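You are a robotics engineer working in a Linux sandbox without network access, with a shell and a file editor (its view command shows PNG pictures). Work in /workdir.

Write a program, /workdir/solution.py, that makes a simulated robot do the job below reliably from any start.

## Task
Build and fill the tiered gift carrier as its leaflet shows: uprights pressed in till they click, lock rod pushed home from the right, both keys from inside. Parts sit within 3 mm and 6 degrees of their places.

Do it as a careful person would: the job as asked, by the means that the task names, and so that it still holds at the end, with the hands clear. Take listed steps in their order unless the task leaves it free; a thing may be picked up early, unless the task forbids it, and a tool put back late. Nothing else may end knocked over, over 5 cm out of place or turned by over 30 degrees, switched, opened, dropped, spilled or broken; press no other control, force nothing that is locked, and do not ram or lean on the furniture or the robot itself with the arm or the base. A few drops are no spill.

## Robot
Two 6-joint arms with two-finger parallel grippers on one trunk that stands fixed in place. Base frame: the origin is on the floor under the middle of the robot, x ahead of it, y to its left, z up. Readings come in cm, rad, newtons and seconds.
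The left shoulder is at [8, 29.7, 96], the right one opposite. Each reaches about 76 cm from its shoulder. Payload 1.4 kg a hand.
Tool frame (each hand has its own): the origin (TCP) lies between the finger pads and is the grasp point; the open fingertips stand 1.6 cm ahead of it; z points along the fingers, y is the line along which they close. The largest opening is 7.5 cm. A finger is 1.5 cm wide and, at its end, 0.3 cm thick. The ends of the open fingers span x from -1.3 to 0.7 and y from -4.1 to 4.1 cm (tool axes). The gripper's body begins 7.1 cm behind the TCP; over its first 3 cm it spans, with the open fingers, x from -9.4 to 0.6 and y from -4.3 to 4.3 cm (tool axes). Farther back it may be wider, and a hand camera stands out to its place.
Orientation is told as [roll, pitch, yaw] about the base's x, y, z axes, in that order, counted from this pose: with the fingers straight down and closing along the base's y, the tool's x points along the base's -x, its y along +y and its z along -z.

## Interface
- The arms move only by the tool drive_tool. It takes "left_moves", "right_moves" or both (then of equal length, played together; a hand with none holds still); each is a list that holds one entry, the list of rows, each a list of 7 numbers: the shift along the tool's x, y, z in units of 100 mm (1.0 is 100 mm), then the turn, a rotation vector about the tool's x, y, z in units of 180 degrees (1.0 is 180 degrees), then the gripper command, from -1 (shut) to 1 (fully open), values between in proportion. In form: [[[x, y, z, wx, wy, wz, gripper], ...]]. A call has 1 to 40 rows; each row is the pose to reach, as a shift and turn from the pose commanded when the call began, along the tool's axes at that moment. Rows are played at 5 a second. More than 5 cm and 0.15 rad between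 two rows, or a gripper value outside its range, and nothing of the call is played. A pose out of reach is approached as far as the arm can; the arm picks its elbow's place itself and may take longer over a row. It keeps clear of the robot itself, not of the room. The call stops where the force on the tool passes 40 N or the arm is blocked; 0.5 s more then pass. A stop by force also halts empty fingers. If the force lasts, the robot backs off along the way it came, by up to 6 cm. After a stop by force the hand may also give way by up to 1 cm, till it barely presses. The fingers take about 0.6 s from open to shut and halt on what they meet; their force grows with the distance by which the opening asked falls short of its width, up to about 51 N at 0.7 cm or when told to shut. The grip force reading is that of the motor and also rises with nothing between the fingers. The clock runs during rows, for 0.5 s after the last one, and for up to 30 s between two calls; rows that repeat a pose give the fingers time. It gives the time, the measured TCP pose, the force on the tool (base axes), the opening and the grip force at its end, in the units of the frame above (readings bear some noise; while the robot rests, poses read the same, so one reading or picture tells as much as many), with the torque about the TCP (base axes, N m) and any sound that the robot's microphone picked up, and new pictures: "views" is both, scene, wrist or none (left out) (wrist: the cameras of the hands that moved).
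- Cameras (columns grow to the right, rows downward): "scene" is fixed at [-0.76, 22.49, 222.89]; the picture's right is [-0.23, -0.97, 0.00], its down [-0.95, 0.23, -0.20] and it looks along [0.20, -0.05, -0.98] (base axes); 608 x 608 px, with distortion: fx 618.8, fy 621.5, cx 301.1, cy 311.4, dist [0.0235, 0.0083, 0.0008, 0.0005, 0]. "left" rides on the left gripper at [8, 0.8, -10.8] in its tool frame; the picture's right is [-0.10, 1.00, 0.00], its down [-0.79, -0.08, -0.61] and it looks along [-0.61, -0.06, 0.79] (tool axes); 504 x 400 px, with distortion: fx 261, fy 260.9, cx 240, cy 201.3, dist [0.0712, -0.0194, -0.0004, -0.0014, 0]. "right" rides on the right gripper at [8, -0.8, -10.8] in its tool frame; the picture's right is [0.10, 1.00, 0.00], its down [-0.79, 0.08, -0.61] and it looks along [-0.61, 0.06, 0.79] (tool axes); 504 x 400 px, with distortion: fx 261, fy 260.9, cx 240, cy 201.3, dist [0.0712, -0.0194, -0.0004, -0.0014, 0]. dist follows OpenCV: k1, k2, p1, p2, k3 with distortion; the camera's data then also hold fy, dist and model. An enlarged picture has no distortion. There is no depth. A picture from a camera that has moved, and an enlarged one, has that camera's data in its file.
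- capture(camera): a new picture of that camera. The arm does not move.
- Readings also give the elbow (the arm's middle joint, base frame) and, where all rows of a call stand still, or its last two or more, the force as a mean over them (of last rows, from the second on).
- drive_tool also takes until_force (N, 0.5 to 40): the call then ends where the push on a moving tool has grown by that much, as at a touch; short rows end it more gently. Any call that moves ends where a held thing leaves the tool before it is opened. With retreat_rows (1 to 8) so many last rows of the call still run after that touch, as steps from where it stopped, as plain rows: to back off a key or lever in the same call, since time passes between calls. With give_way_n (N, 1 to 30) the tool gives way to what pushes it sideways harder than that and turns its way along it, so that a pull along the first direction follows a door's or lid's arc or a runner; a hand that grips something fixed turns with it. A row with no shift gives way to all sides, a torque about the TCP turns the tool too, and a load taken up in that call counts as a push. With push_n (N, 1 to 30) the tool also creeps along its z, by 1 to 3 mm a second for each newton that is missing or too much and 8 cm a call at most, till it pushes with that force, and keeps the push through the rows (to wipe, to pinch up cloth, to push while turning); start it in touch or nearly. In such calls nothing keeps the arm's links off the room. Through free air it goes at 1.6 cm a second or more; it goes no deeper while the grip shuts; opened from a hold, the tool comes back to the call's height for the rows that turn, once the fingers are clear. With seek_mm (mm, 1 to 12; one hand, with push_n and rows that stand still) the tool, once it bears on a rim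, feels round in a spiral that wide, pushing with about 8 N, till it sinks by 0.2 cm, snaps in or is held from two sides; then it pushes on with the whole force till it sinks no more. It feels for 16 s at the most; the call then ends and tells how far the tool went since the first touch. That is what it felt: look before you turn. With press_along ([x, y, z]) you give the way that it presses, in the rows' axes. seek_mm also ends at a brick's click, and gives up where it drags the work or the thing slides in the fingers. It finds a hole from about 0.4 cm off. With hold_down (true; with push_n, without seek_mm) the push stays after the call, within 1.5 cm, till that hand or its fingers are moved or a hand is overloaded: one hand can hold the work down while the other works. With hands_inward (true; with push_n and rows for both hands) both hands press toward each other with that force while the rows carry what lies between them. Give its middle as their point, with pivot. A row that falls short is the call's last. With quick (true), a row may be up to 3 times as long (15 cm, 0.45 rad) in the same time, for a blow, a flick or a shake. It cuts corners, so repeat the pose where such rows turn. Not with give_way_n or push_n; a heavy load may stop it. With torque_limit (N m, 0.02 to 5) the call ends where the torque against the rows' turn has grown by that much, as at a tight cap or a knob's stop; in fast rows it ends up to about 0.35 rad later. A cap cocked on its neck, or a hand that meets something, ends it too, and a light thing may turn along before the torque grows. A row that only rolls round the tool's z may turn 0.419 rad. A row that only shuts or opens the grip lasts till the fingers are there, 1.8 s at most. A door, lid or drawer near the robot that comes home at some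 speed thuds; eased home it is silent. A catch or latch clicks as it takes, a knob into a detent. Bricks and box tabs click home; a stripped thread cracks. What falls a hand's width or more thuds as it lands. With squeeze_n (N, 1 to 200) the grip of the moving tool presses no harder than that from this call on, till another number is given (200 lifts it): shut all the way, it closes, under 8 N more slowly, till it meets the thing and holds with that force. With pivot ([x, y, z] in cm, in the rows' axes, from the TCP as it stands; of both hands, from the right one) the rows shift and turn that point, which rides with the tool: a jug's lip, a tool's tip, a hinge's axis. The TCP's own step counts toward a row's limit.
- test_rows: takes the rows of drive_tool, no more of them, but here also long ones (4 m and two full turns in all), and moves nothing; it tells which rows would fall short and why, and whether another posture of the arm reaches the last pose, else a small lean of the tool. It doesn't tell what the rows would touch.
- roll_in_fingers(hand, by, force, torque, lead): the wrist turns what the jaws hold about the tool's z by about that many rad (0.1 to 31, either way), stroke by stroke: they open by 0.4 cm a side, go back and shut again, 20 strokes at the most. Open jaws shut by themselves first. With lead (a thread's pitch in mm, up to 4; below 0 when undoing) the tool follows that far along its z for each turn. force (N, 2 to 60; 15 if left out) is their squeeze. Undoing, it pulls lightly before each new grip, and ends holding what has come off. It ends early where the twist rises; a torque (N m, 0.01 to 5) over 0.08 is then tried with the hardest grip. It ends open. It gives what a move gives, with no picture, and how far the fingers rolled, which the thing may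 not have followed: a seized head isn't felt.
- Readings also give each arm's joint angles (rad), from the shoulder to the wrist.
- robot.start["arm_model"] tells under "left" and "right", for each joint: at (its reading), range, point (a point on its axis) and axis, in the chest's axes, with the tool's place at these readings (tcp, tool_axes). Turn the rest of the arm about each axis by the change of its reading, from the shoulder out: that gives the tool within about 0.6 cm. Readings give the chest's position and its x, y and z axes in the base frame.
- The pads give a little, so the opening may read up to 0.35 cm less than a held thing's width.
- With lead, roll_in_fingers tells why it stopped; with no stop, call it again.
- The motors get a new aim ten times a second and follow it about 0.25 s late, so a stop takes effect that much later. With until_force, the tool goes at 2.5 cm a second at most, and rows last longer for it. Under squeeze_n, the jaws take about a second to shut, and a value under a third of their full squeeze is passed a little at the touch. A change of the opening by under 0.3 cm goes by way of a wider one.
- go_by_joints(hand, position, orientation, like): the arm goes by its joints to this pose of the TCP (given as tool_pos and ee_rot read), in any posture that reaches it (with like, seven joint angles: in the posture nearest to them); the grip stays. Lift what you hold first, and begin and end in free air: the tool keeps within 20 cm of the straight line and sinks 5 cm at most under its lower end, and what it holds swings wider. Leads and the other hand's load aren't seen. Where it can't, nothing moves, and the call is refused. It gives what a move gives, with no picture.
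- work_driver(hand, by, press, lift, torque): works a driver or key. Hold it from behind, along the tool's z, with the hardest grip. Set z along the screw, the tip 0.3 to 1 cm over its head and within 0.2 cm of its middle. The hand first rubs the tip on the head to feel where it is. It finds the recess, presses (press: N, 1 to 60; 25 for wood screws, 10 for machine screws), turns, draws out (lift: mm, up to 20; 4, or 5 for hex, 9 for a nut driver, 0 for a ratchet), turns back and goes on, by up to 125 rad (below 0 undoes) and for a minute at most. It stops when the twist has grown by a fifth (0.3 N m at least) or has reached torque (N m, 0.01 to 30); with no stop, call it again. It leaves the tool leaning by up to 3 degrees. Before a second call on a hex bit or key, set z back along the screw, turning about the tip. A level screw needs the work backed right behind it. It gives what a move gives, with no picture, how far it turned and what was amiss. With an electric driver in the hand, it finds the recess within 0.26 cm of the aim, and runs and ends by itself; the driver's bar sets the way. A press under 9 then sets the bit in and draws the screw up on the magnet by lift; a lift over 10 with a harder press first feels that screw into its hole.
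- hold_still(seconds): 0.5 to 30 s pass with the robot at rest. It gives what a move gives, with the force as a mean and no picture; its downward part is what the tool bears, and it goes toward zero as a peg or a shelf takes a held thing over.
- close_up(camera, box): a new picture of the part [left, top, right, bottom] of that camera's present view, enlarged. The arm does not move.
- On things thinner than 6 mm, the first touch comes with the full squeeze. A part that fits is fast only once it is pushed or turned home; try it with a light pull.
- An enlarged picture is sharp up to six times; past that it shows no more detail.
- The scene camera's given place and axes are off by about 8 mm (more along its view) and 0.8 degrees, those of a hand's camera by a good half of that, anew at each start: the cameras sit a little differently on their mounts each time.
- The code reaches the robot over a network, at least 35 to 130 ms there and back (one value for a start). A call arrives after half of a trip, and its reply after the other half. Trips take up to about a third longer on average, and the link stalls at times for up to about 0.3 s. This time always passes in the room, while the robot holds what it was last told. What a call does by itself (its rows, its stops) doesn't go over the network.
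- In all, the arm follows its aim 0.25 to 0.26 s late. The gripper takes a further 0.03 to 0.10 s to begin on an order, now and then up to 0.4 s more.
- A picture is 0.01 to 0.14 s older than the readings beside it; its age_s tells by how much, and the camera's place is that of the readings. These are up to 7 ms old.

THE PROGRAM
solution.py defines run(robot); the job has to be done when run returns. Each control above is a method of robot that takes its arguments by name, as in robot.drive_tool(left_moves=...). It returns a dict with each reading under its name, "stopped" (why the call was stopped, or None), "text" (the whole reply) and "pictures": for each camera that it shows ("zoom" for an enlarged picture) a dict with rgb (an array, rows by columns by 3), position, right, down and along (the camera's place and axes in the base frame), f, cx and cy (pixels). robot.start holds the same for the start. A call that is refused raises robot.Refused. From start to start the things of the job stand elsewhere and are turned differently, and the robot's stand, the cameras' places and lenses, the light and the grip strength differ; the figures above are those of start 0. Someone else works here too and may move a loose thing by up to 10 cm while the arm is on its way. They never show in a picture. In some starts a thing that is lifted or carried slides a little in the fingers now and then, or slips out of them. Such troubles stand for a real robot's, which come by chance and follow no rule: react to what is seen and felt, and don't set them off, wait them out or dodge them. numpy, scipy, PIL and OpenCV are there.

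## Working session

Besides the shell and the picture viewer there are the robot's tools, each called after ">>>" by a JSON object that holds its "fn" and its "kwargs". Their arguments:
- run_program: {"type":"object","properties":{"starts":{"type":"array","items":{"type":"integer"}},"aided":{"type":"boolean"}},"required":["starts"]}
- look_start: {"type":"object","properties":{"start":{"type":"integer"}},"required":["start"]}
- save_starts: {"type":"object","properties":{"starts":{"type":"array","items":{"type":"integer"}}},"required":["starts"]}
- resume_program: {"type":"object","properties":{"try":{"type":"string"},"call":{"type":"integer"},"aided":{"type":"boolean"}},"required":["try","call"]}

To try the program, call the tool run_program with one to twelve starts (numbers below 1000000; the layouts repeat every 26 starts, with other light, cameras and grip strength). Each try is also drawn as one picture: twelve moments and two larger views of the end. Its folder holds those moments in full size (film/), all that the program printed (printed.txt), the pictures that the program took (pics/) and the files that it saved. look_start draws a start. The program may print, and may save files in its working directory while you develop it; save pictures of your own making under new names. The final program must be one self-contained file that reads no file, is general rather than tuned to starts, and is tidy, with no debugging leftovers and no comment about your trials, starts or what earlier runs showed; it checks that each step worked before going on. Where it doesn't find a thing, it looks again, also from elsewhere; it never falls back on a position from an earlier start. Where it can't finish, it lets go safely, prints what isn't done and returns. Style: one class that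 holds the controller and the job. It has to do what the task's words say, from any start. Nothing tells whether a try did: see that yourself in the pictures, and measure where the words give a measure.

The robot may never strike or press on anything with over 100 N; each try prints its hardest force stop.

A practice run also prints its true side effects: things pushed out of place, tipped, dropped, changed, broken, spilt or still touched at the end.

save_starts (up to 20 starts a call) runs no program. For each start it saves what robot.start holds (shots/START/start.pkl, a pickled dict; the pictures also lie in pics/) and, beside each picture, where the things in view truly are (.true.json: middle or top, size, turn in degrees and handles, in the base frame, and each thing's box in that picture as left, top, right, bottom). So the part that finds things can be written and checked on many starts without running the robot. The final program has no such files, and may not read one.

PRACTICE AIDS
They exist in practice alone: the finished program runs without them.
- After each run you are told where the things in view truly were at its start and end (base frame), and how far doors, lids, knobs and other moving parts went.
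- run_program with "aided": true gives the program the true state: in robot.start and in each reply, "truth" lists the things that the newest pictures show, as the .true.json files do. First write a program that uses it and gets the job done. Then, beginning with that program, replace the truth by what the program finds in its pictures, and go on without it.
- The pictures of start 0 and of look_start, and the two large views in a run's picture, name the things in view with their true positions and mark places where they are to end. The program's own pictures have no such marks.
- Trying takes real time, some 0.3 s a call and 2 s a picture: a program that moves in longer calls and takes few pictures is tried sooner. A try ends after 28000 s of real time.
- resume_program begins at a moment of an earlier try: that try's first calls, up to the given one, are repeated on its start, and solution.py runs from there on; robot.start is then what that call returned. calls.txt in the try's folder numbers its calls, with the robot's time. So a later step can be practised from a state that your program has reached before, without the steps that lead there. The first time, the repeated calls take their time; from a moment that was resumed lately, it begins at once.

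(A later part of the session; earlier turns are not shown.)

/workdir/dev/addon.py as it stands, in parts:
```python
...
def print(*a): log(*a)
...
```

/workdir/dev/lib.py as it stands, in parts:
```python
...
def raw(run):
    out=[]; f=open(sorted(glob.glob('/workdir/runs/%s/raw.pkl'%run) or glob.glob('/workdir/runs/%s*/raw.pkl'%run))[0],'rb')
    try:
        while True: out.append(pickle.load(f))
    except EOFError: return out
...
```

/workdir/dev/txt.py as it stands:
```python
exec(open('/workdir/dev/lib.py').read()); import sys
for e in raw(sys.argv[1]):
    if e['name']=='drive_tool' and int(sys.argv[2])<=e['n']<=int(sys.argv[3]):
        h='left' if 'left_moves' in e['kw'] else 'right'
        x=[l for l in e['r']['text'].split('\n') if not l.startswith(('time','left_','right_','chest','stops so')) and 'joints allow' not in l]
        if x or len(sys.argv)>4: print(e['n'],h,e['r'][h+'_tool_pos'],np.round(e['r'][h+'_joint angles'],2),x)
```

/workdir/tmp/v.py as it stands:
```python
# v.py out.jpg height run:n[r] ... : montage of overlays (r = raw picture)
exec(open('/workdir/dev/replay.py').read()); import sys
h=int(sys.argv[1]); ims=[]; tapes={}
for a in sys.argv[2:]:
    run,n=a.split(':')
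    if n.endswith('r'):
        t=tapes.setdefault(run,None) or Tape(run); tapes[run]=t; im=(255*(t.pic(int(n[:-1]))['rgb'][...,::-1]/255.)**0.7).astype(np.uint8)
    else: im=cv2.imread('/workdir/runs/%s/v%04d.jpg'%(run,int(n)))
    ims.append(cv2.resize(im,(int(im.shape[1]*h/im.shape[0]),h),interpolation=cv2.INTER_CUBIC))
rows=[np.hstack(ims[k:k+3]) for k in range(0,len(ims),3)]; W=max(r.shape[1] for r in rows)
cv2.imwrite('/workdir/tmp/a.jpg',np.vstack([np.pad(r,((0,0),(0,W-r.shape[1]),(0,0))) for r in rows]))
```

View /workdir/tmp/a.jpg

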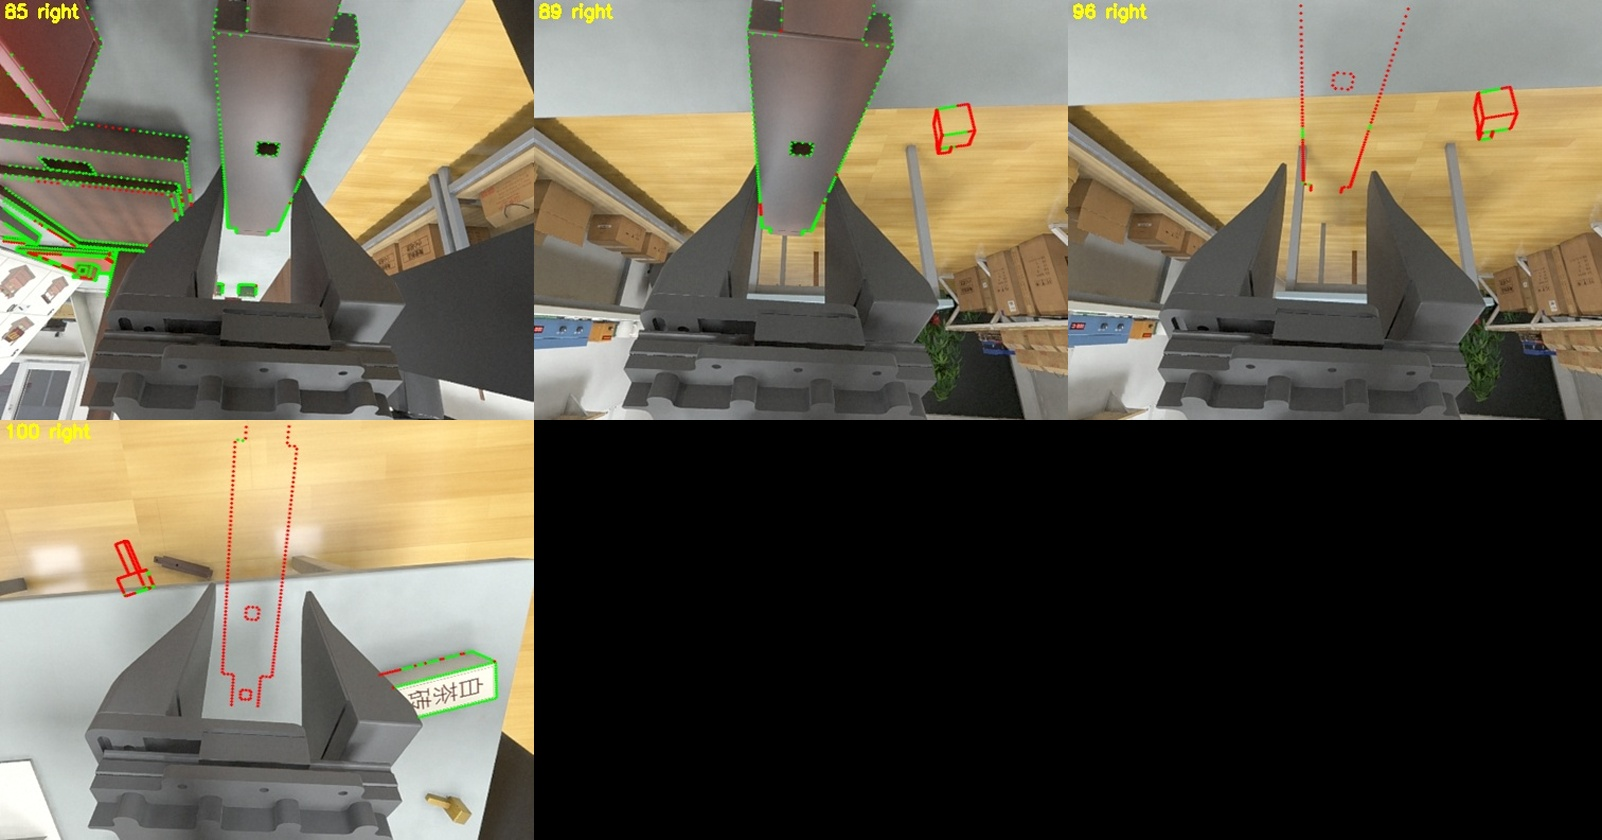

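```bash
cd /workdir && ./l2 029_start56 122 200 | cut -c1-200 | grep -v "^[0-9]* >travel\|>scan" | head -90
```

```text
 [ 0. 1. 0. 0. ]
 [ .87 0. -0.5 5.91]
 [ 0. 0. 0. 1. ]]
122 >do right upright
122 plan ('left', 'cost 4.66', 'staged', 'w', 3.6, 'z', '[.06 -.71 -.71]')
122 >take upright
122 >reach_for upright
125 mv r 53 lead [-.03 .23 .33] F [-0.2 1.1 -1.4] 
126 mv l 1 lead [.08 .02 .04] F [-0.6 0. 0.3] 
129 mv l 50 lead [-.15 -.25 -.33] F [ 0.1 0.2 -0.7] 
130 see left f266 0.4s base.91/295(2.7) upr.65/91(2.9) slo.99/55(4.3) fin.94/12(4.7) fin.85/18(5.3) rod1.00/16(3.8) key.94/26(4.7)
131 see left f464 0.4s base.91/235(0.2) upr.58/126(0.5) slo.98/78(0.3) fin.92/21(0.5) fin.91/32(0.6) rod1.00/29(0.5)
131 see left f464 0.7s base.91/235(0.1) upr.70/125(2.6) slo.98/78(0.3) fin.92/21(0.4) fin.91/32(0.6) rod1.00/28(0.4)
131 RETHOUGHT upright
132 mv l 4 lead [.05 -.15 -.21] F [-3.7 0.4 0.5] 
133 see left f381 0.5s base.92/152(0.2) upr.55/106(0.5) slo.96/42(0.6) fin.89/19(0.9) fin.95/28(1.1) rod1.00/17(0.8)
133 see left f381 0.5s base.92/152(0.1) upr.58/106(0.7) slo.96/42(0.5) fin.89/19(0.8) fin.95/28(1.1) rod1.00/17(0.7)
134 mv l 2 lead [.01 -.20 -.29] F [-3.6 0.2 0.9] 
134 <reach_for [[ .71 0. -.71 3.13]
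 [ 0. 1. 0. 0. ]
 [ .71 0. .71 -1.44]
 [ 0. 0. 0. 1. ]]
135 mv l 1 lead [-.11 -.06 -.36] F [-1. 1. 0.3] squeeze_n 
136 mv l 4 lead [.36 -.34 .90] F [ 1. -0.3 -0.5] 
137 see left f311 1.0s base.93/231(1.6) upr.62/71(1.3) slo.91/52(2.3) fin.92/10(2.5) fin.91/23(2.7) rod1.00/10(2.2) key.94/18(2.3)
137 see left f311 0.7s base.93/231(1.6) upr.59/74(2.0) slo.91/52(2.3) fin.92/10(2.5) fin.91/23(2.7) rod1.00/10(2.2) key.94/18(2.3)
137 >set_down left [48.01 -10.70 74.56]
138 mv l 10 lead [.05 -.26 .32] F [-4.3 1.8 -0.6] 
139 see left f266 0.3s base.79/142(1.0) upr.56/67(0.3) slo.97/110(1.4) fin.88/12(1.4) rod1.00/40(1.0)
139 see left f266 0.4s base.80/142(1.0) upr.56/67(0.0) slo.97/110(1.4) fin.87/12(1.4) rod1.00/40(1.0)
139 >advance left [48.20 -13.85 75.68] 
140 mv l 1 lead [.11 -.38 .25] F [ 0. 0.4 -0.3] nose[-.11 -.07 1.99][-.15 .48 .05]
141 mv l 1 lead [-.08 -.37 .20] F [-3.3 1.6 -0.9] nose[-.01 .18 1.42][.31 -.23 .33]
142 mv l 2 lead [-.04 -.29 .09] F [ 0.9 -0.5 -0.4] nose[.09 -.04 .35][-.06 -.27 .02]
143 mv l 1 lead [.04 -.28 -.03] F [0. 0.1 0. ] nose[.02 -.08 .11][-.11 -.05 -.15]
143 <advance True
143 >let_go left [48.01 -10.70 74.56]
144 mv l 1 lead [-.21 -.08 -.29] F [0.9 0.5 0.7] 
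144 >withdraw left
145 mv l 5 lead [.02 -.30 .83] F [-0.7 0.1 -0.6] 
146 see left f337 0.3s base.81/116(0.9) upr.71/128(6.8) slo.98/105(2.2) fin.98/26(3.0) fin.93/23(3.6) rod1.00/54(2.4)
146 see left f337 0.3s base.81/116(0.9) upr.70/128(6.8) slo.98/105(2.2) fin.98/26(3.0) fin.93/23(3.6) rod1.00/54(2.4)
146 plan ('right', 'cost .89', '', 'w', 3.6, 'z', '[-.03 .59 -.81]')
146 >take upright
146 >reach_for upright
150 mv l 66 lead [-.17 .05 .18] F [0. 2.2 0.6] 
151 mv r 1 lead [-.02 .31 .22] F [-0.4 -0.4 0.2] 
154 mv r 41 lead [-.01 .19 -.32] F [ 2.3 -1.1 -0.9] 
155 see right f266 1.0s base.86/232(1.2) upr.44/130(1.4) upr.68/35(0.9) rou.99/10(1.6) tin.99/6(1.8) tin1.00/6(1.5) slo.94/258(1.1) lid.86/65(1.2) rod1.00/71(1.8) bar.75/
156 see right f379 0.8s base.87/322(0.1) upr.55/153(1.1) upr.82/35(0.2) rou.99/14(0.2) tin1.00/8(0.3) tin1.00/9(0.3) slo.96/166(0.1) lid.96/94(0.3) rod1.00/87(0.1) bar.73
156 see right f379 1.0s base.87/322(0.1) upr.41/154(0.1) upr.82/35(0.2) rou.99/14(0.2) tin1.00/8(0.3) tin1.00/9(0.3) slo.96/166(0.0) lid.96/94(0.3) rod1.00/87(0.1) bar.73
157 mv r 4 lead [-.17 .09 -.43] F [0.2 1.1 0.3] 
158 see right f266 0.7s base.88/179(0.5) upr.47/132(0.3) upr.57/24(0.6) rou.99/10(0.8) tin.98/6(1.1) slo.95/168(0.2) lid.92/47(0.9) rod1.00/77(0.3) bar.79/41(0.6)
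158 see right f266 0.9s base.88/179(0.5) upr.47/132(0.3) upr.57/24(0.6) rou.99/10(0.8) tin.98/6(1.1) slo.95/168(0.2) lid.92/47(0.9) rod1.00/77(0.3) bar.79/41(0.6)
158 SETBACK it has been moved
158 SETBACK it has been moved
158 SETBACK it has been moved
158 >recover
158 >overview
161 mv r 43 lead [-.09 .20 .14] F [-0.4 -0.2 -0.4] 
162 see scene f1032 0.1s upr.91/45(0.3) tin.97/24(0.2) fin.17/44(0.3) lid.98/217(0.2) rod1.00/64(0.3)
163 see scene f1032 0.4s upr.91/46(0.1) tin.97/24(0.1) fin.16/45(0.1) lid.97/217(0.1) rod1.00/64(0.1)
166 see scene f1287 0.1s upr.91/58(0.0) fin.16/56(0.1) rod1.00/80(0.1)
166 see scene f1091 0.2s upr.91/49(0.2) tin.96/82(0.2) lid.99/273(0.2) rod1.00/68(0.1)
166 see scene f954 0.2s upr.88/43(0.1) tin.97/72(0.1) lid.97/239(0.1)
166 >search_table
167 mv r 1 lead [-.10 .22 .15] F [0.1 0.2 0.8] 
170 mv r 50 lead [-.00 .19 .06] F [-2.3 -2.1 -0.7] 
171 see right f266 0.3s base.95/157(0.5) upr.94/76(0.6) rou.91/11(0.7) tin.80/44(0.7) lid.98/295(0.6) rod1.00/62(0.5)
172 mv r 9 lead [-.13 -.01 .25] F [ 1.8 0.9 -0.2] 
173 see right f266 0.3s base.94/239(1.5) slo.98/93(0.7) fin.90/87(1.0) lid.97/156(2.3) rod1.00/94(1.4)
173 see right f266 0.1s upr.81/143(4.5)
174 mv r 20 lead [.05 -.11 -.10] F [ 3.3 -2.6 1.6] 
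175 see right f266 0.2s upr.84/7(0.6) slo.98/34(0.9) fin.88/90(0.8) rod1.00/83(0.9)
175 see right f266 0.1s fin.94/65(0.3)
175 plan ('right', 'cost 1.97', '', 'w', 3.6, 'z', '[.02 -.36 -.93]')
175 >take upright
175 >reach_for upright
176 mv r 1 lead [.13 -.18 .32] F [-0.3 -0.1 -1. ] 
178 mv r 34 lead [-.09 .14 -.35] F [-0.5 0.2 -0.2] 
179 see right f266 0.5s base.93/241(1.7) upr.68/154(2.0) slo.95/233(1.9) rod1.00/62(1.7) bar.44/61(1.8)
180 see right f303 0.1s base.93/243(0.1) upr.69/167(0.2) slo.96/203(0.1) rod1.00/71(0.1)
180 see right f303 0.3s base.93/243(0.1) upr.70/169(4.8) slo.96/203(0.1) rod1.00/71(0.1)
181 mv r 4 lead [-.08 -.18 -.28] F [2.1 1.2 0.1] 
182 see right f269 0.5s base.93/190(2.0) upr.77/149(2.0) slo.97/169(1.8) rod1.00/67(2.0)
182 see right f269 0.6s base.94/190(1.9) upr.78/147(1.8) slo.97/169(1.8) rod1.00/67(2.0)
183 mv r 3 lead [-.07 -.21 -.40] F [ 0.3 -0.1 0.1] 
184 mv r 1 lead [-.12 -.21 -.38] F [0.1 0. 2.1] 
184 <reach_for [[-.36 0. -.93 6.13]
 [ 0. 1. 0. 0. ]
```

View /workdir/runs/029_start56/film.png

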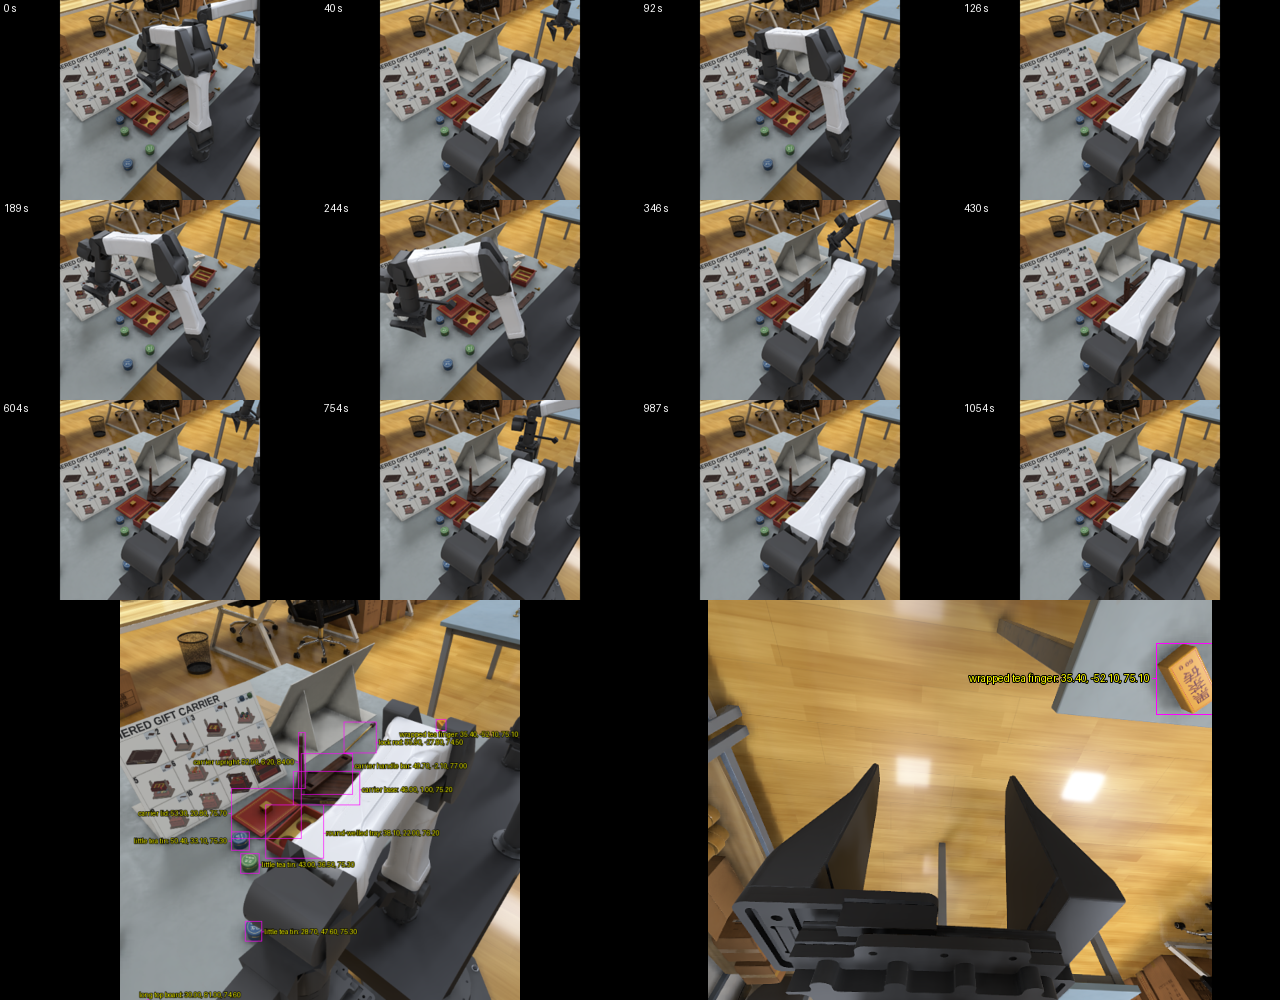

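```bash
cd /workdir && ./l2 029_start56 0 80 | grep -E "see|RETH" | cut -c1-190 | head -60; python3 tmp/v.py 400 029_start56:7r 029_start56:8r 029_start56:9r 029_start56:131; cat src/e_find.py
```

```text
1 see left f501 0.4s jaw:.98/97(1.7) jaw:.95/102(1.6)
2 see right f496 0.4s jaw:.89/101(7.4) jaw:.95/105(7.6)
11 see scene f941 0.2s upr.82/64(11.4)
11 see scene f941 0.2s lid.98/234(11.2)
11 see scene f941 0.1s tin.97/76(0.8)
11 see scene f1087 0.1s rod1.00/68(1.3)
14 see right f266 0.2s upr.86/112(8.5) lid.97/30(11.5) rod1.00/66(5.7)
14 see right f266 0.1s slo.98/505(2.7)
14 see right f266 0.1s base.96/325(2.0)
14 see right f266 0.0s fin.97/73(1.1)
14 see right f266 0.1s fin.84/62(0.3)
14 see right f266 0.0s key.98/35(0.2)
16 see right f266 0.4s base.89/457(3.1) upr.86/111(3.1) tin.81/56(6.4) slo.99/117(2.5) lid.90/201(5.1) rod1.00/59(2.5)
16 see right f266 0.1s rou.96/349(0.7)
16 see right f266 0.0s tin.87/58(1.9)
16 see right f266 0.1s fin.63/40(4.2)
22 see left f266 0.3s base.95/286(14.9) upr.85/98(20.7) rou.98/431(4.4) tin.96/84(9.3) tin.95/69(11.9) fin.10/22(29.3) lid.97/265(12.7)
24 see left f266 0.5s base.92/543(5.9) upr.83/103(6.3) rou.98/224(4.2) tin.99/9(3.9) slo.97/198(8.7) fin.88/44(10.4) lid.97/391(3.9) rod1.00/43(9.2)
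24 see left f266 0.1s fin.66/27(0.9)
26 see left f266 0.7s base.91/422(2.6) upr.84/97(2.6) rou.98/461(1.9) tin.99/43(2.3) slo.93/254(3.8) fin.83/11(4.2) lid.97/254(2.1)
26 see left f266 0.1s upr.98/109(0.5)
26 see left f266 0.1s bar.75/109(0.2)
26 see left f266 0.1s key.95/21(0.4)
33 see right f266 0.6s base.90/437(2.0) upr.88/68(2.3) upr.98/61(2.0) rou.92/247(2.2) tin.76/48(2.3) slo.98/340(1.9) lid.89/77(2.2) rod1.00/56(2.6) bar.67/128(2.2)
40 see left f266 0.7s base.89/394(1.0) upr.65/22(1.3) upr.98/45(0.7) rou.96/403(1.0) tin.95/79(1.2) tin.92/42(1.2) slo.82/30(1.1) lid.97/181(1.2) rod1.00/42(1.5) bar.73/1
40 see left f266 0.0s tin.98/53(0.1)
47 see right f266 1.8s base.87/414(1.5) upr.85/60(1.3) upr.97/111(1.4) rou.84/171(1.8) tin.82/53(1.9) slo.95/458(1.3) fin.87/61(1.2) lid.92/167(1.6) rod1.00/38(1.1) bar.6
54 see left f266 0.5s base.98/207(0.4) upr.82/135(0.3) slo.12/0(0.5) fin.61/30(0.7) lid.97/272(0.8) rod1.00/60(0.4)
61 see right f266 0.7s base.95/175(0.5) upr.85/138(0.7) rou.91/117(0.9) tin.81/56(1.1) fin.17/39(1.1) lid.98/343(1.0) rod1.00/63(0.6)
64 see right f266 0.6s base.95/266(2.8) upr.82/105(3.4) upr.97/73(2.1) slo.94/436(2.5) fin.88/51(2.9) fin.98/53(2.6) rod1.00/42(3.3) key.96/31(2.5) key.95/39(2.0)
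69 see left f266 0.5s base.87/176(5.2) upr.81/51(6.0) rou.95/412(3.4) tin.95/68(2.7) tin.91/60(3.0) tin.96/88(2.7) lid.94/146(4.0) bar.63/129(3.9)
69 see left f266 0.1s tin.99/97(0.2)
71 see left f266 0.6s base.96/212(1.3) upr.82/120(1.7) rou.99/147(1.1) tin.98/98(1.5) lid.99/377(1.5) rod.32/1(2.1)
78 see right f266 0.5s base.94/242(0.6) upr.87/127(0.6) slo.98/119(0.2) fin.91/93(0.2) lid.98/156(0.9) rod1.00/92(0.3)


# ---------------------------------------------------------------- finding things by their colour and outline

COLOURS = dict(table=(0, 0, 0), shadow=(0, 0, -0.6), black=(0, 0, -1.5), white=(0.08, -0.08, 0.43),
               wood=(0.31, -0.12, -0.7), red=(0.9, -0.13, -0.63), gold=(0.23, -0.65, -0.2), orange=(0.38, -1.2, -0.2),
               blue=(-0.23, 0.25, -0.35), green=(-0.28, -0.39, -0.3))
CELL = 0.3
GRID = np.stack(np.meshgrid(np.arange(12, 80, CELL), np.arange(-75, 75, CELL)), axis=-1)


def from_above(view, image, height):
    """An image of the view, laid out over the level plane at that height; and which cells it covers."""
    points = np.dstack([GRID, np.full(GRID.shape[:2], height)])
    pixels = project(view, points)[0].astype(np.float32)
    return cv2.remap(image, pixels, None, cv2.INTER_LINEAR), in_picture(view, points)


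def colour_map(view, height):
    """For each pixel the number of the nearest colour, taken relative to the colour of the table."""
    tone = np.log(cv2.GaussianBlur(view.rgb, (0, 0), 0.7).astype(np.float32) + 8)
    colour = np.dstack([tone[..., 0] - tone[..., 1], tone[..., 2] - tone[..., 1], tone.mean(2)])
    plan, covered = from_above(view, colour, height)
    grey = plan[covered & (GRID[..., 0] > 25) & (GRID[..., 0] < 62)]
    grey = grey[(np.abs(grey[:, :2]).max(1) < 0.25) & (grey[:, 2] > 4.0)]
    colour -= np.median(grey, axis=0) if len(grey) > 100 else (-0.04, -0.02, 4.9)
    return np.argmin([(((colour - np.float32(entry)) * np.float32((1, 1, 0.4))) ** 2).sum(2)
                      for entry in COLOURS.values()], axis=0)


def without(view, colours, bodies):
    """The colour map with these bodies painted over in the table's colour."""
    colours = colours.astype(np.uint8)
    for shape, frame in bodies:
        pixels, depth = project(view, apply(frame, shape.hull))
        if depth.min() > 3:
            cv2.fillConvexPoly(colours, cv2.convexHull(pixels.round().astype(np.int32)), 0)
    return colours


def stencils(shape, frame, sight):
    """Filters that take the mean over the shape's outline, as seen along the sight line, and over a band around it."""
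    size, fine = 2 * math.ceil((shape.radius + 4) / CELL) + 1, CELL / 3
    inside = np.zeros((3 * size, 3 * size), np.uint8)
    for piece in shape.pieces:
        points = apply(frame, piece)
        cells = (points[:, :2] - points[:, 2:] * sight[:2] / sight[2]) / fine + 3 * size // 2
        cv2.fillConvexPoly(inside, cv2.convexHull(cells.round().astype(np.int32)), 1)
    away = cv2.distanceTransform(1 - inside, cv2.DIST_L2, 3) * fine
    return [cv2.resize(np.float32(9 * area / area.sum()), (size, size), interpolation=cv2.INTER_AREA)
            for area in (inside, (away > 0.5) & (away < 1.7))]


def sightings(view, colours, kind, rest, names, height, others):
    """Where the view shows a part of this kind, in these colours, resting so at this height: (quality, pose)."""
    extent = np.ptp(apply(rest, kind.shape.hull), axis=0)
    wanted = np.isin(colours, [list(COLOURS).index(name) for name in names])
    layers, covered = from_above(view, np.float32(np.dstack([wanted, colours > 1])), height + extent[2] / 2)
    if layers[..., 0].sum() * CELL ** 2 < 0.08 * extent[0] * extent[1]:
        return []
    left, top, width, depth = cv2.boundingRect((layers[..., 0] > 0.3).astype(np.uint8))
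    window = np.s_[max(top - 9, 0):top + depth + 9, max(left - 9, 0):left + width + 9]
    sight = np.r_[GRID[layers[..., 0] > 0.3].mean(0), height] - view.frame[:3, 3]
    yaws = np.arange(0, math.pi if kind.even else 2 * math.pi, np.clip(0.6 * extent[:2].min() / extent.max(), 0.05, 0.25))
    scores = []
    for yaw in yaws:
        inside, around = stencils(kind.shape, flat(0, 0, -extent[2] / 2, yaw) @ rest, sight)
        scores.append(cv2.filter2D(layers[window][..., 0], -1, inside) - 1.5 * cv2.filter2D(layers[window][..., 1], -1, around))
    best, headings, found = np.max(scores, axis=0) * covered[window], yaws[np.argmax(scores, axis=0)], []
    while best.max() > 0.25 and len(found) < 4:
        cell = np.unravel_index(best.argmax(), best.shape)
        spot, tries = GRID[window][cell], []
        for swing in ([0] if kind.even else [0, math.pi]) + ([-0.4, 0.4] if extent.max() < 4 else []):
            frame = flat(*spot, height, headings[cell] + swing)
            twists = freedom(frame, (0.5, 0.5, 0.2), (0.3, 0.3, 5 if extent.max() > 6 else 10))
            tries.append(fit_alone(view, kind.shape, frame @ rest, twists, others))
        frame, match = max(tries, key=lambda entry: entry[1])
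        shown = in_picture(view, apply(frame, kind.shape.hull)).mean()
        found.append((match * (0.5 + 0.5 * shown) * min(1, 0.6 + 0.6 * best[cell]), frame))
        best[np.linalg.norm(GRID[window] - spot, axis=2) < max(2.5, 0.45 * extent[:2].max())] = 0
    return foundTraceback (most recent call last):
  File "/workdir/tmp/v.py", line 7, in <module>
    t=tapes.setdefault(run,None) or Tape(run); tapes[run]=t; im=(255*(t.pic(int(n[:-1]))['rgb'][...,::-1]/255.)**0.7).astype(np.uint8)
                                                                      ~~~~~^^^^^^^^^^^^^
  File "<string>", line 13, in pic
KeyError: 7
```

```bash
cd /workdir && python3 tmp/v.py 500 029_start56:9r 029_start56:10r 029_start56:11r 029_start56:14 029_start56:26 029_start56:131; python3 - <<'E'
exec(open('/workdir/dev/lib.py').read())
import json
for d in sorted(glob.glob('/workdir/runs/02[5-9]_*')):
    try: e=[e for e in raw(os.path.basename(d)) if e['name']=='close_up' and e['kw']['camera']=='scene'][0]
    except Exception: continue
    print(os.path.basename(d),e['cams']['zoom'][:3,3].round(0), end=' | ')
E
```

```text
025_start0 [ -1.  22. 223.] | 025_start11 [ 12. -85. 142.] | 025_start6 [ 16.   1. 187.] | 025_start8 [  6.   6. 224.] | 026_start0 [ -1.  22. 223.] | 027_start10 [  1.  -2. 186.] | 027_start12 [  3.  34. 218.] | 027_start2 [  8. -14. 185.] | 027_start27 [ 21.  -1. 189.] | 027_start29 [ 21.  17. 188.] | 027_start34 [ -3.  37. 217.] | 027_start4 [ -4.  -8. 188.] | 027_start5 [ 15.  83. 196.] | 027_start7 [ 14. -12. 188.] | 027_start9 [ -3. -26. 218.] | 028_start2 [  8. -14. 185.] | 028_start27 [ 21.  -1. 189.] | 028_start29 [ 21.  17. 188.] | 028_start33 [ 11.  -9. 188.] | 028_start36 [ 11.  20. 184.] | 028_start38 [ 22.   5. 189.] | 028_start5 [ 15.  83. 196.] | 028_start9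 [ -3. -26. 218.] | 029_start27 [ 21.  -1. 189.] | 029_start54 [ 15. -16. 186.] | 029_start56 [ -8.  72. 150.] | 029_start57 [  4.  34. 218.] | 029_start60 [ -1.  36. 218.] | 029_start61 [  3.  32. 217.] | 029_start63 [ 17.  18. 187.] | 029_start64 [  5.  28. 220.] | 
```

View /workdir/tmp/a.jpg

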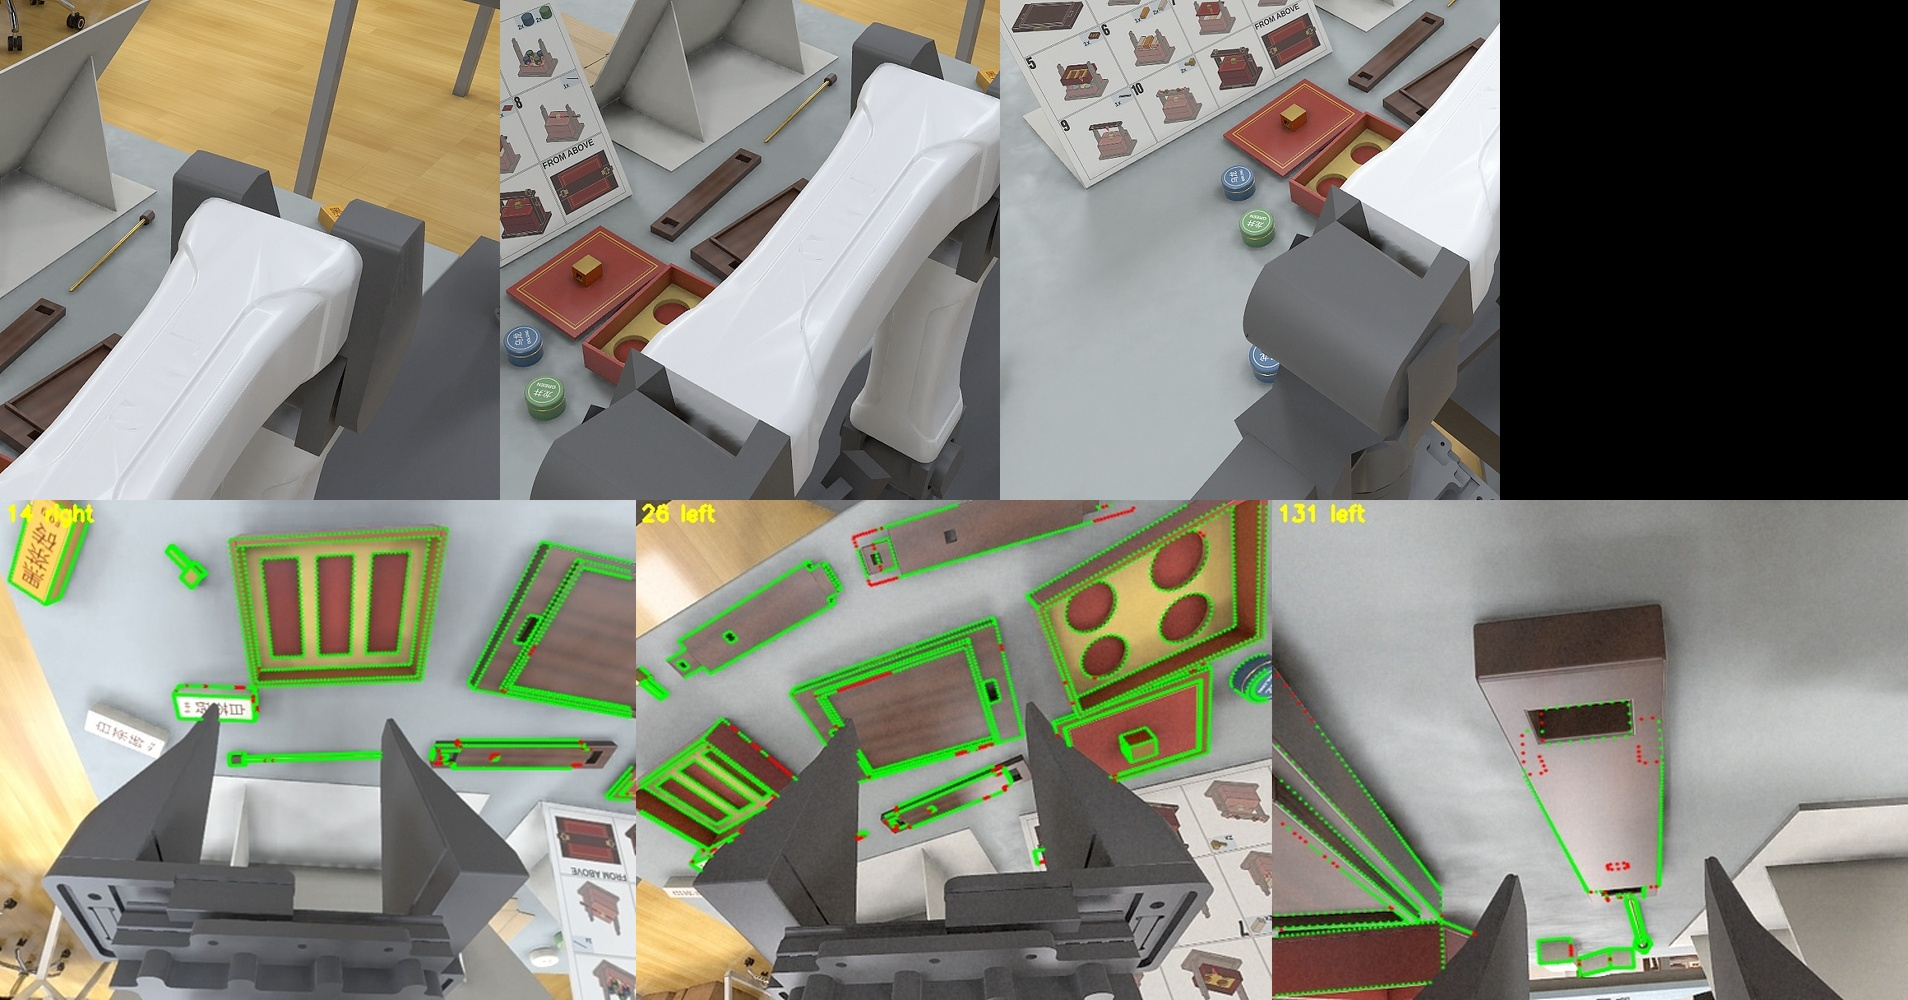

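```bash
cd /workdir && ./l2 029_start63 220 305 | grep -v "^[0-9]* >travel\|^ \[" | cut -c1-200 | awk '$1<=245 || $1>=284' | head -70; cat dev/replay.py; python3 dev/txt.py 029_start63 232 232
```

```text
220 >do back right tin
220 plan ('left', 'cost .98', '', 'w', 4.18, 'z', '[.40 .08 -.91]')
220 >take tin
220 >reach_for tin
221 mv l 1 lead [-.02 .00 .08] F [0.5 0.5 0.8] 
223 mv l 36 lead [.05 .10 .33] F [ 0.7 0.4 -0.1] 
224 see left f266 0.1s tin.93/118(1.6) tin.99/17(1.7) lid.93/138(1.7)
225 see left f462 0.1s tin.83/123(0.1)
226 mv l 3 lead [.16 .14 .02] F [ 0.2 -0.2 0.6] 
227 see left f420 0.2s tin.90/123(0.9)
228 mv l 3 lead [.18 .06 -.04] F [-1.9 -1.6 0.2] 
228 <reach_for [[-0. .91 -.41 .83]
229 mv l 1 lead [.02 -.08 -.10] F [-0.3 -0.1 -0.1] squeeze_n 
230 mv l 4 lead [.21 .05 .65] F [ 0.6 0.7 -1.1] 
231 see left f366 0.1s tin.93/123(1.3)
231 >insert tin back right tin
232 mv l 30 lead [.00 .00 .00] F [-0.8 -0.4 -0.4] heard: thud | stopped in row 20 (left hand): the 
232 SETBACK stopped in row 20 (left hand): the 
232 SETBACK stopped in row 20 (left hand): the 
232 SETBACK stopped in row 20 (left hand): the 
232 >recover
233 mv l 1 lead [-.01 -.02 .00] F [ 0.1 0.7 -0.5] 
233 >overview
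236 mv l 51 lead [.02 -.10 .05] F [-0.1 -0.6 -0.4] 
237 see scene f990 0.3s base.95/236(0.0) upr.87/70(0.0) upr.91/67(0.0) rou.98/422(0.0) tin.86/73(0.8) tin.94/78(0.0) tin.74/17(0.1) slo.96/478(0.0) fin.85/55(0.0) fin.87/
238 see scene f990 0.8s base.94/236(0.0) upr.87/70(0.0) upr.92/67(0.0) rou.98/422(0.0) tin.89/73(0.2) tin.94/78(0.0) tin.75/17(0.0) slo.97/478(0.0) fin.86/55(0.0) fin.88/
241 see scene f1138 1.4s base.86/167(0.0) upr.89/81(0.0) rou.98/405(0.0) tin.98/47(0.1) slo.97/549(0.0) fin.93/86(0.0) fin.88/88(0.0) fin.96/78(0.0) rod1.00/107(0.0) bar.
241 see scene f1092 0.8s base.89/258(0.0) upr.89/77(0.0) upr.91/74(0.0) rou.98/464(0.0) tin.90/80(0.0) tin.95/85(0.0) tin.91/95(0.0) slo.97/445(0.0) fin.55/4(0.0) lid.99/
241 see scene f1055 0.4s base.98/7(0.0) tin.94/83(0.0) tin.89/92(0.0) lid.99/411(0.0) bar.50/93(0.0)
241 >search_table
241 >scan 
242 mv l 1 lead [.03 -.12 .04] F [-0.1 0.8 -0.4] 
244 mv l 23 lead [.14 -.04 -.23] F [-1. -0.5 -1.3] 
245 see left f266 0.2s tin.79/90(2.8) lid.87/136(3.6)
245 >scan 
284 >do front left tin
284 plan ('left', 'cost 12.41', 'staged', 'w', 4.18, 'z', '[.56 .23 -.80]')
284 >take tin
284 >reach_for tin
285 mv l 1 lead [.06 -.02 .01] F [ 0.1 -0.6 -0.4] 
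287 mv l 39 lead [.17 .13 -.44] F [-2.7 3.7 -0.5] 
288 see left f266 0.4s base.81/21(1.6) tin.22/99(2.3) lid.98/162(2.4) rod1.00/40(2.4) bar.33/143(2.1)
288 see left f266 0.3s base.90/21(7.3) tin.23/101(11.1) lid.73/172(10.6) rod1.00/41(10.0) bar.74/143(10.1)
288 SETBACK it has been moved
288 SETBACK it has been moved
288 SETBACK it has been moved
288 >recover
288 >withdraw left
289 mv l 5 lead [.17 .03 .44] F [ 0.9 -0.9 0.2] 
289 >overview
292 mv l 60 lead [.19 -.11 -.09] F [-0.2 1.9 0.2] 
293 see scene f990 0.3s base.94/233(0.0) upr.86/70(0.0) upr.92/67(0.0) rou.97/411(0.0) tin.83/73(0.0) tin.90/74(0.2) tin.74/17(0.0) slo.96/478(0.0) fin.87/55(0.0) fin.86/
294 see scene f990 0.6s base.95/233(0.0) upr.87/70(0.0) upr.91/67(0.0) rou.97/411(0.0) tin.83/73(0.0) tin.90/74(0.1) tin.74/17(0.0) slo.97/478(0.0) fin.86/55(0.0) fin.89/
297 see scene f1134 1.1s base.94/158(0.0) upr.91/80(0.0) rou.97/392(0.0) tin.98/47(0.0) tin.99/84(0.1) slo.97/547(0.0) fin.91/85(0.0) fin.87/88(0.0) fin.95/78(0.0) rod1.0
297 see scene f1092 0.5s base.92/256(0.0) upr.89/77(0.0) upr.91/74(0.0) rou.97/452(0.0) tin.95/80(0.0) tin.98/82(0.0) tin.92/95(0.0) slo.97/445(0.0) fin.59/4(0.0) lid.99/
297 see scene f1055 0.1s base.99/5(0.0) tin.87/92(0.0) lid.99/411(0.0)
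297 see scene f1092 0.1s bar.98/193(0.0)
297 >search_table
297 >scan 
298 mv l 1 lead [.14 -.07 -.10] F [ 0.1 0.2 -0.4] 
301 mv l 50 lead [.03 -.19 -.27] F [-1.9 1. -0.8] 
302 see left f266 0.8s rou.98/134(2.3) tin.58/3(2.3) tin.99/64(2.5) slo.92/51(3.5) lid.97/251(2.9) rod1.00/64(3.9) bar.98/167(3.5)
302 see left f266 0.1s tin.64/69(0.1)
302 SETBACK no hand can take it there
302 SETBACK no hand can take it there
302 >recover
302 >overview
305 mv l 50 lead [.02 -.15 -.08] F [0. 0.6 0.4] 
# offline replay: Tape(run) is a robot that returns the recorded replies
exec(open('/workdir/dev/full.py').read())
class Tape:
    class Refused(Exception): pass
    def __init__(s,run):
        s.d=sorted(glob.glob('/workdir/runs/%s'%run) or glob.glob('/workdir/runs/%s*'%run))[0]; s.R=[e for e in raw(run) if e['name']!='aim']
        class U(pickle.Unpickler):
            def find_class(q,m,n): return globals().get(n) or super().find_class(m,n)
        s.start=U(open(sorted(glob.glob(s.d+'/ck_*'))[0],'rb')).load()['start']; s.n=0
        fs=sorted(glob.glob(s.d+'/pics/*zoom.json'),key=lambda f:int(os.path.basename(f).split('_')[0])); cl=[e for e in s.R if e['name']=='close_up']
        s.pics={e['n']:f for e,f in zip(cl,fs[-len(cl):])}; s.by={e['n']:e for e in s.R}
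    def pic(s,n):
        f=s.pics[n]; p=json.load(open(f)); p['rgb']=cv2.imread(f[:-4]+'png')[...,::-1]; return p
    def view(s,c,n):
        "notes the moves up to call n and gives its view"
        for k in range(s.n+1,n):
            if s.by[k]['name']!='close_up': c.note(s.by[k]['r'])
        s.n=n; name=s.by[n]['kw']['camera']; cam=c.scene if name=='scene' else [h.camera for h in c.hands if h.name==name][0]
        v=make_view(s.pic(n),c.pose_of(cam)); v.camera=cam; v.n=n; return v
    def shots(s): return [(n,s.by[n]['kw']['camera']) for n in s.pics]
    def truth(s,upto):
        out=[]
        for n in range(1,upto+1):
            for t in s.by[n]['r'].get('truth') or []:
                out=[o for o in out if o['name']!=t['name'] or np.linalg.norm(np.subtract(o['centre'],t['centre']))>1.5]+[t]
        return out
def errors(c,T):
    out=[]
    for p in c.known():
        m=apply(c.pose_of(p),p.shape.middle); L=[apply(F,p.shape.middle) for k,F in filter(None,map(from_truth,T)) if k==p.name]
        if L: out.append('%s%s'%(p.name[:3],np.round(min((m-l for l in L),key=np.linalg.norm),1)))
    return ' '.join(out)
def scores(c): return ' '.join('%s%.2f'%(p.name[:3],p.match) for p in c.known() if p.amount>6)
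232 left [48.01, 0.31, 93.77] [0.6  0.52 0.   1.44 0.54 1.64 0.4 ] ['heard: thud', 'stopped in row 20 (left hand): the held thing left the tool; the commanded pose is now the measured one']
```

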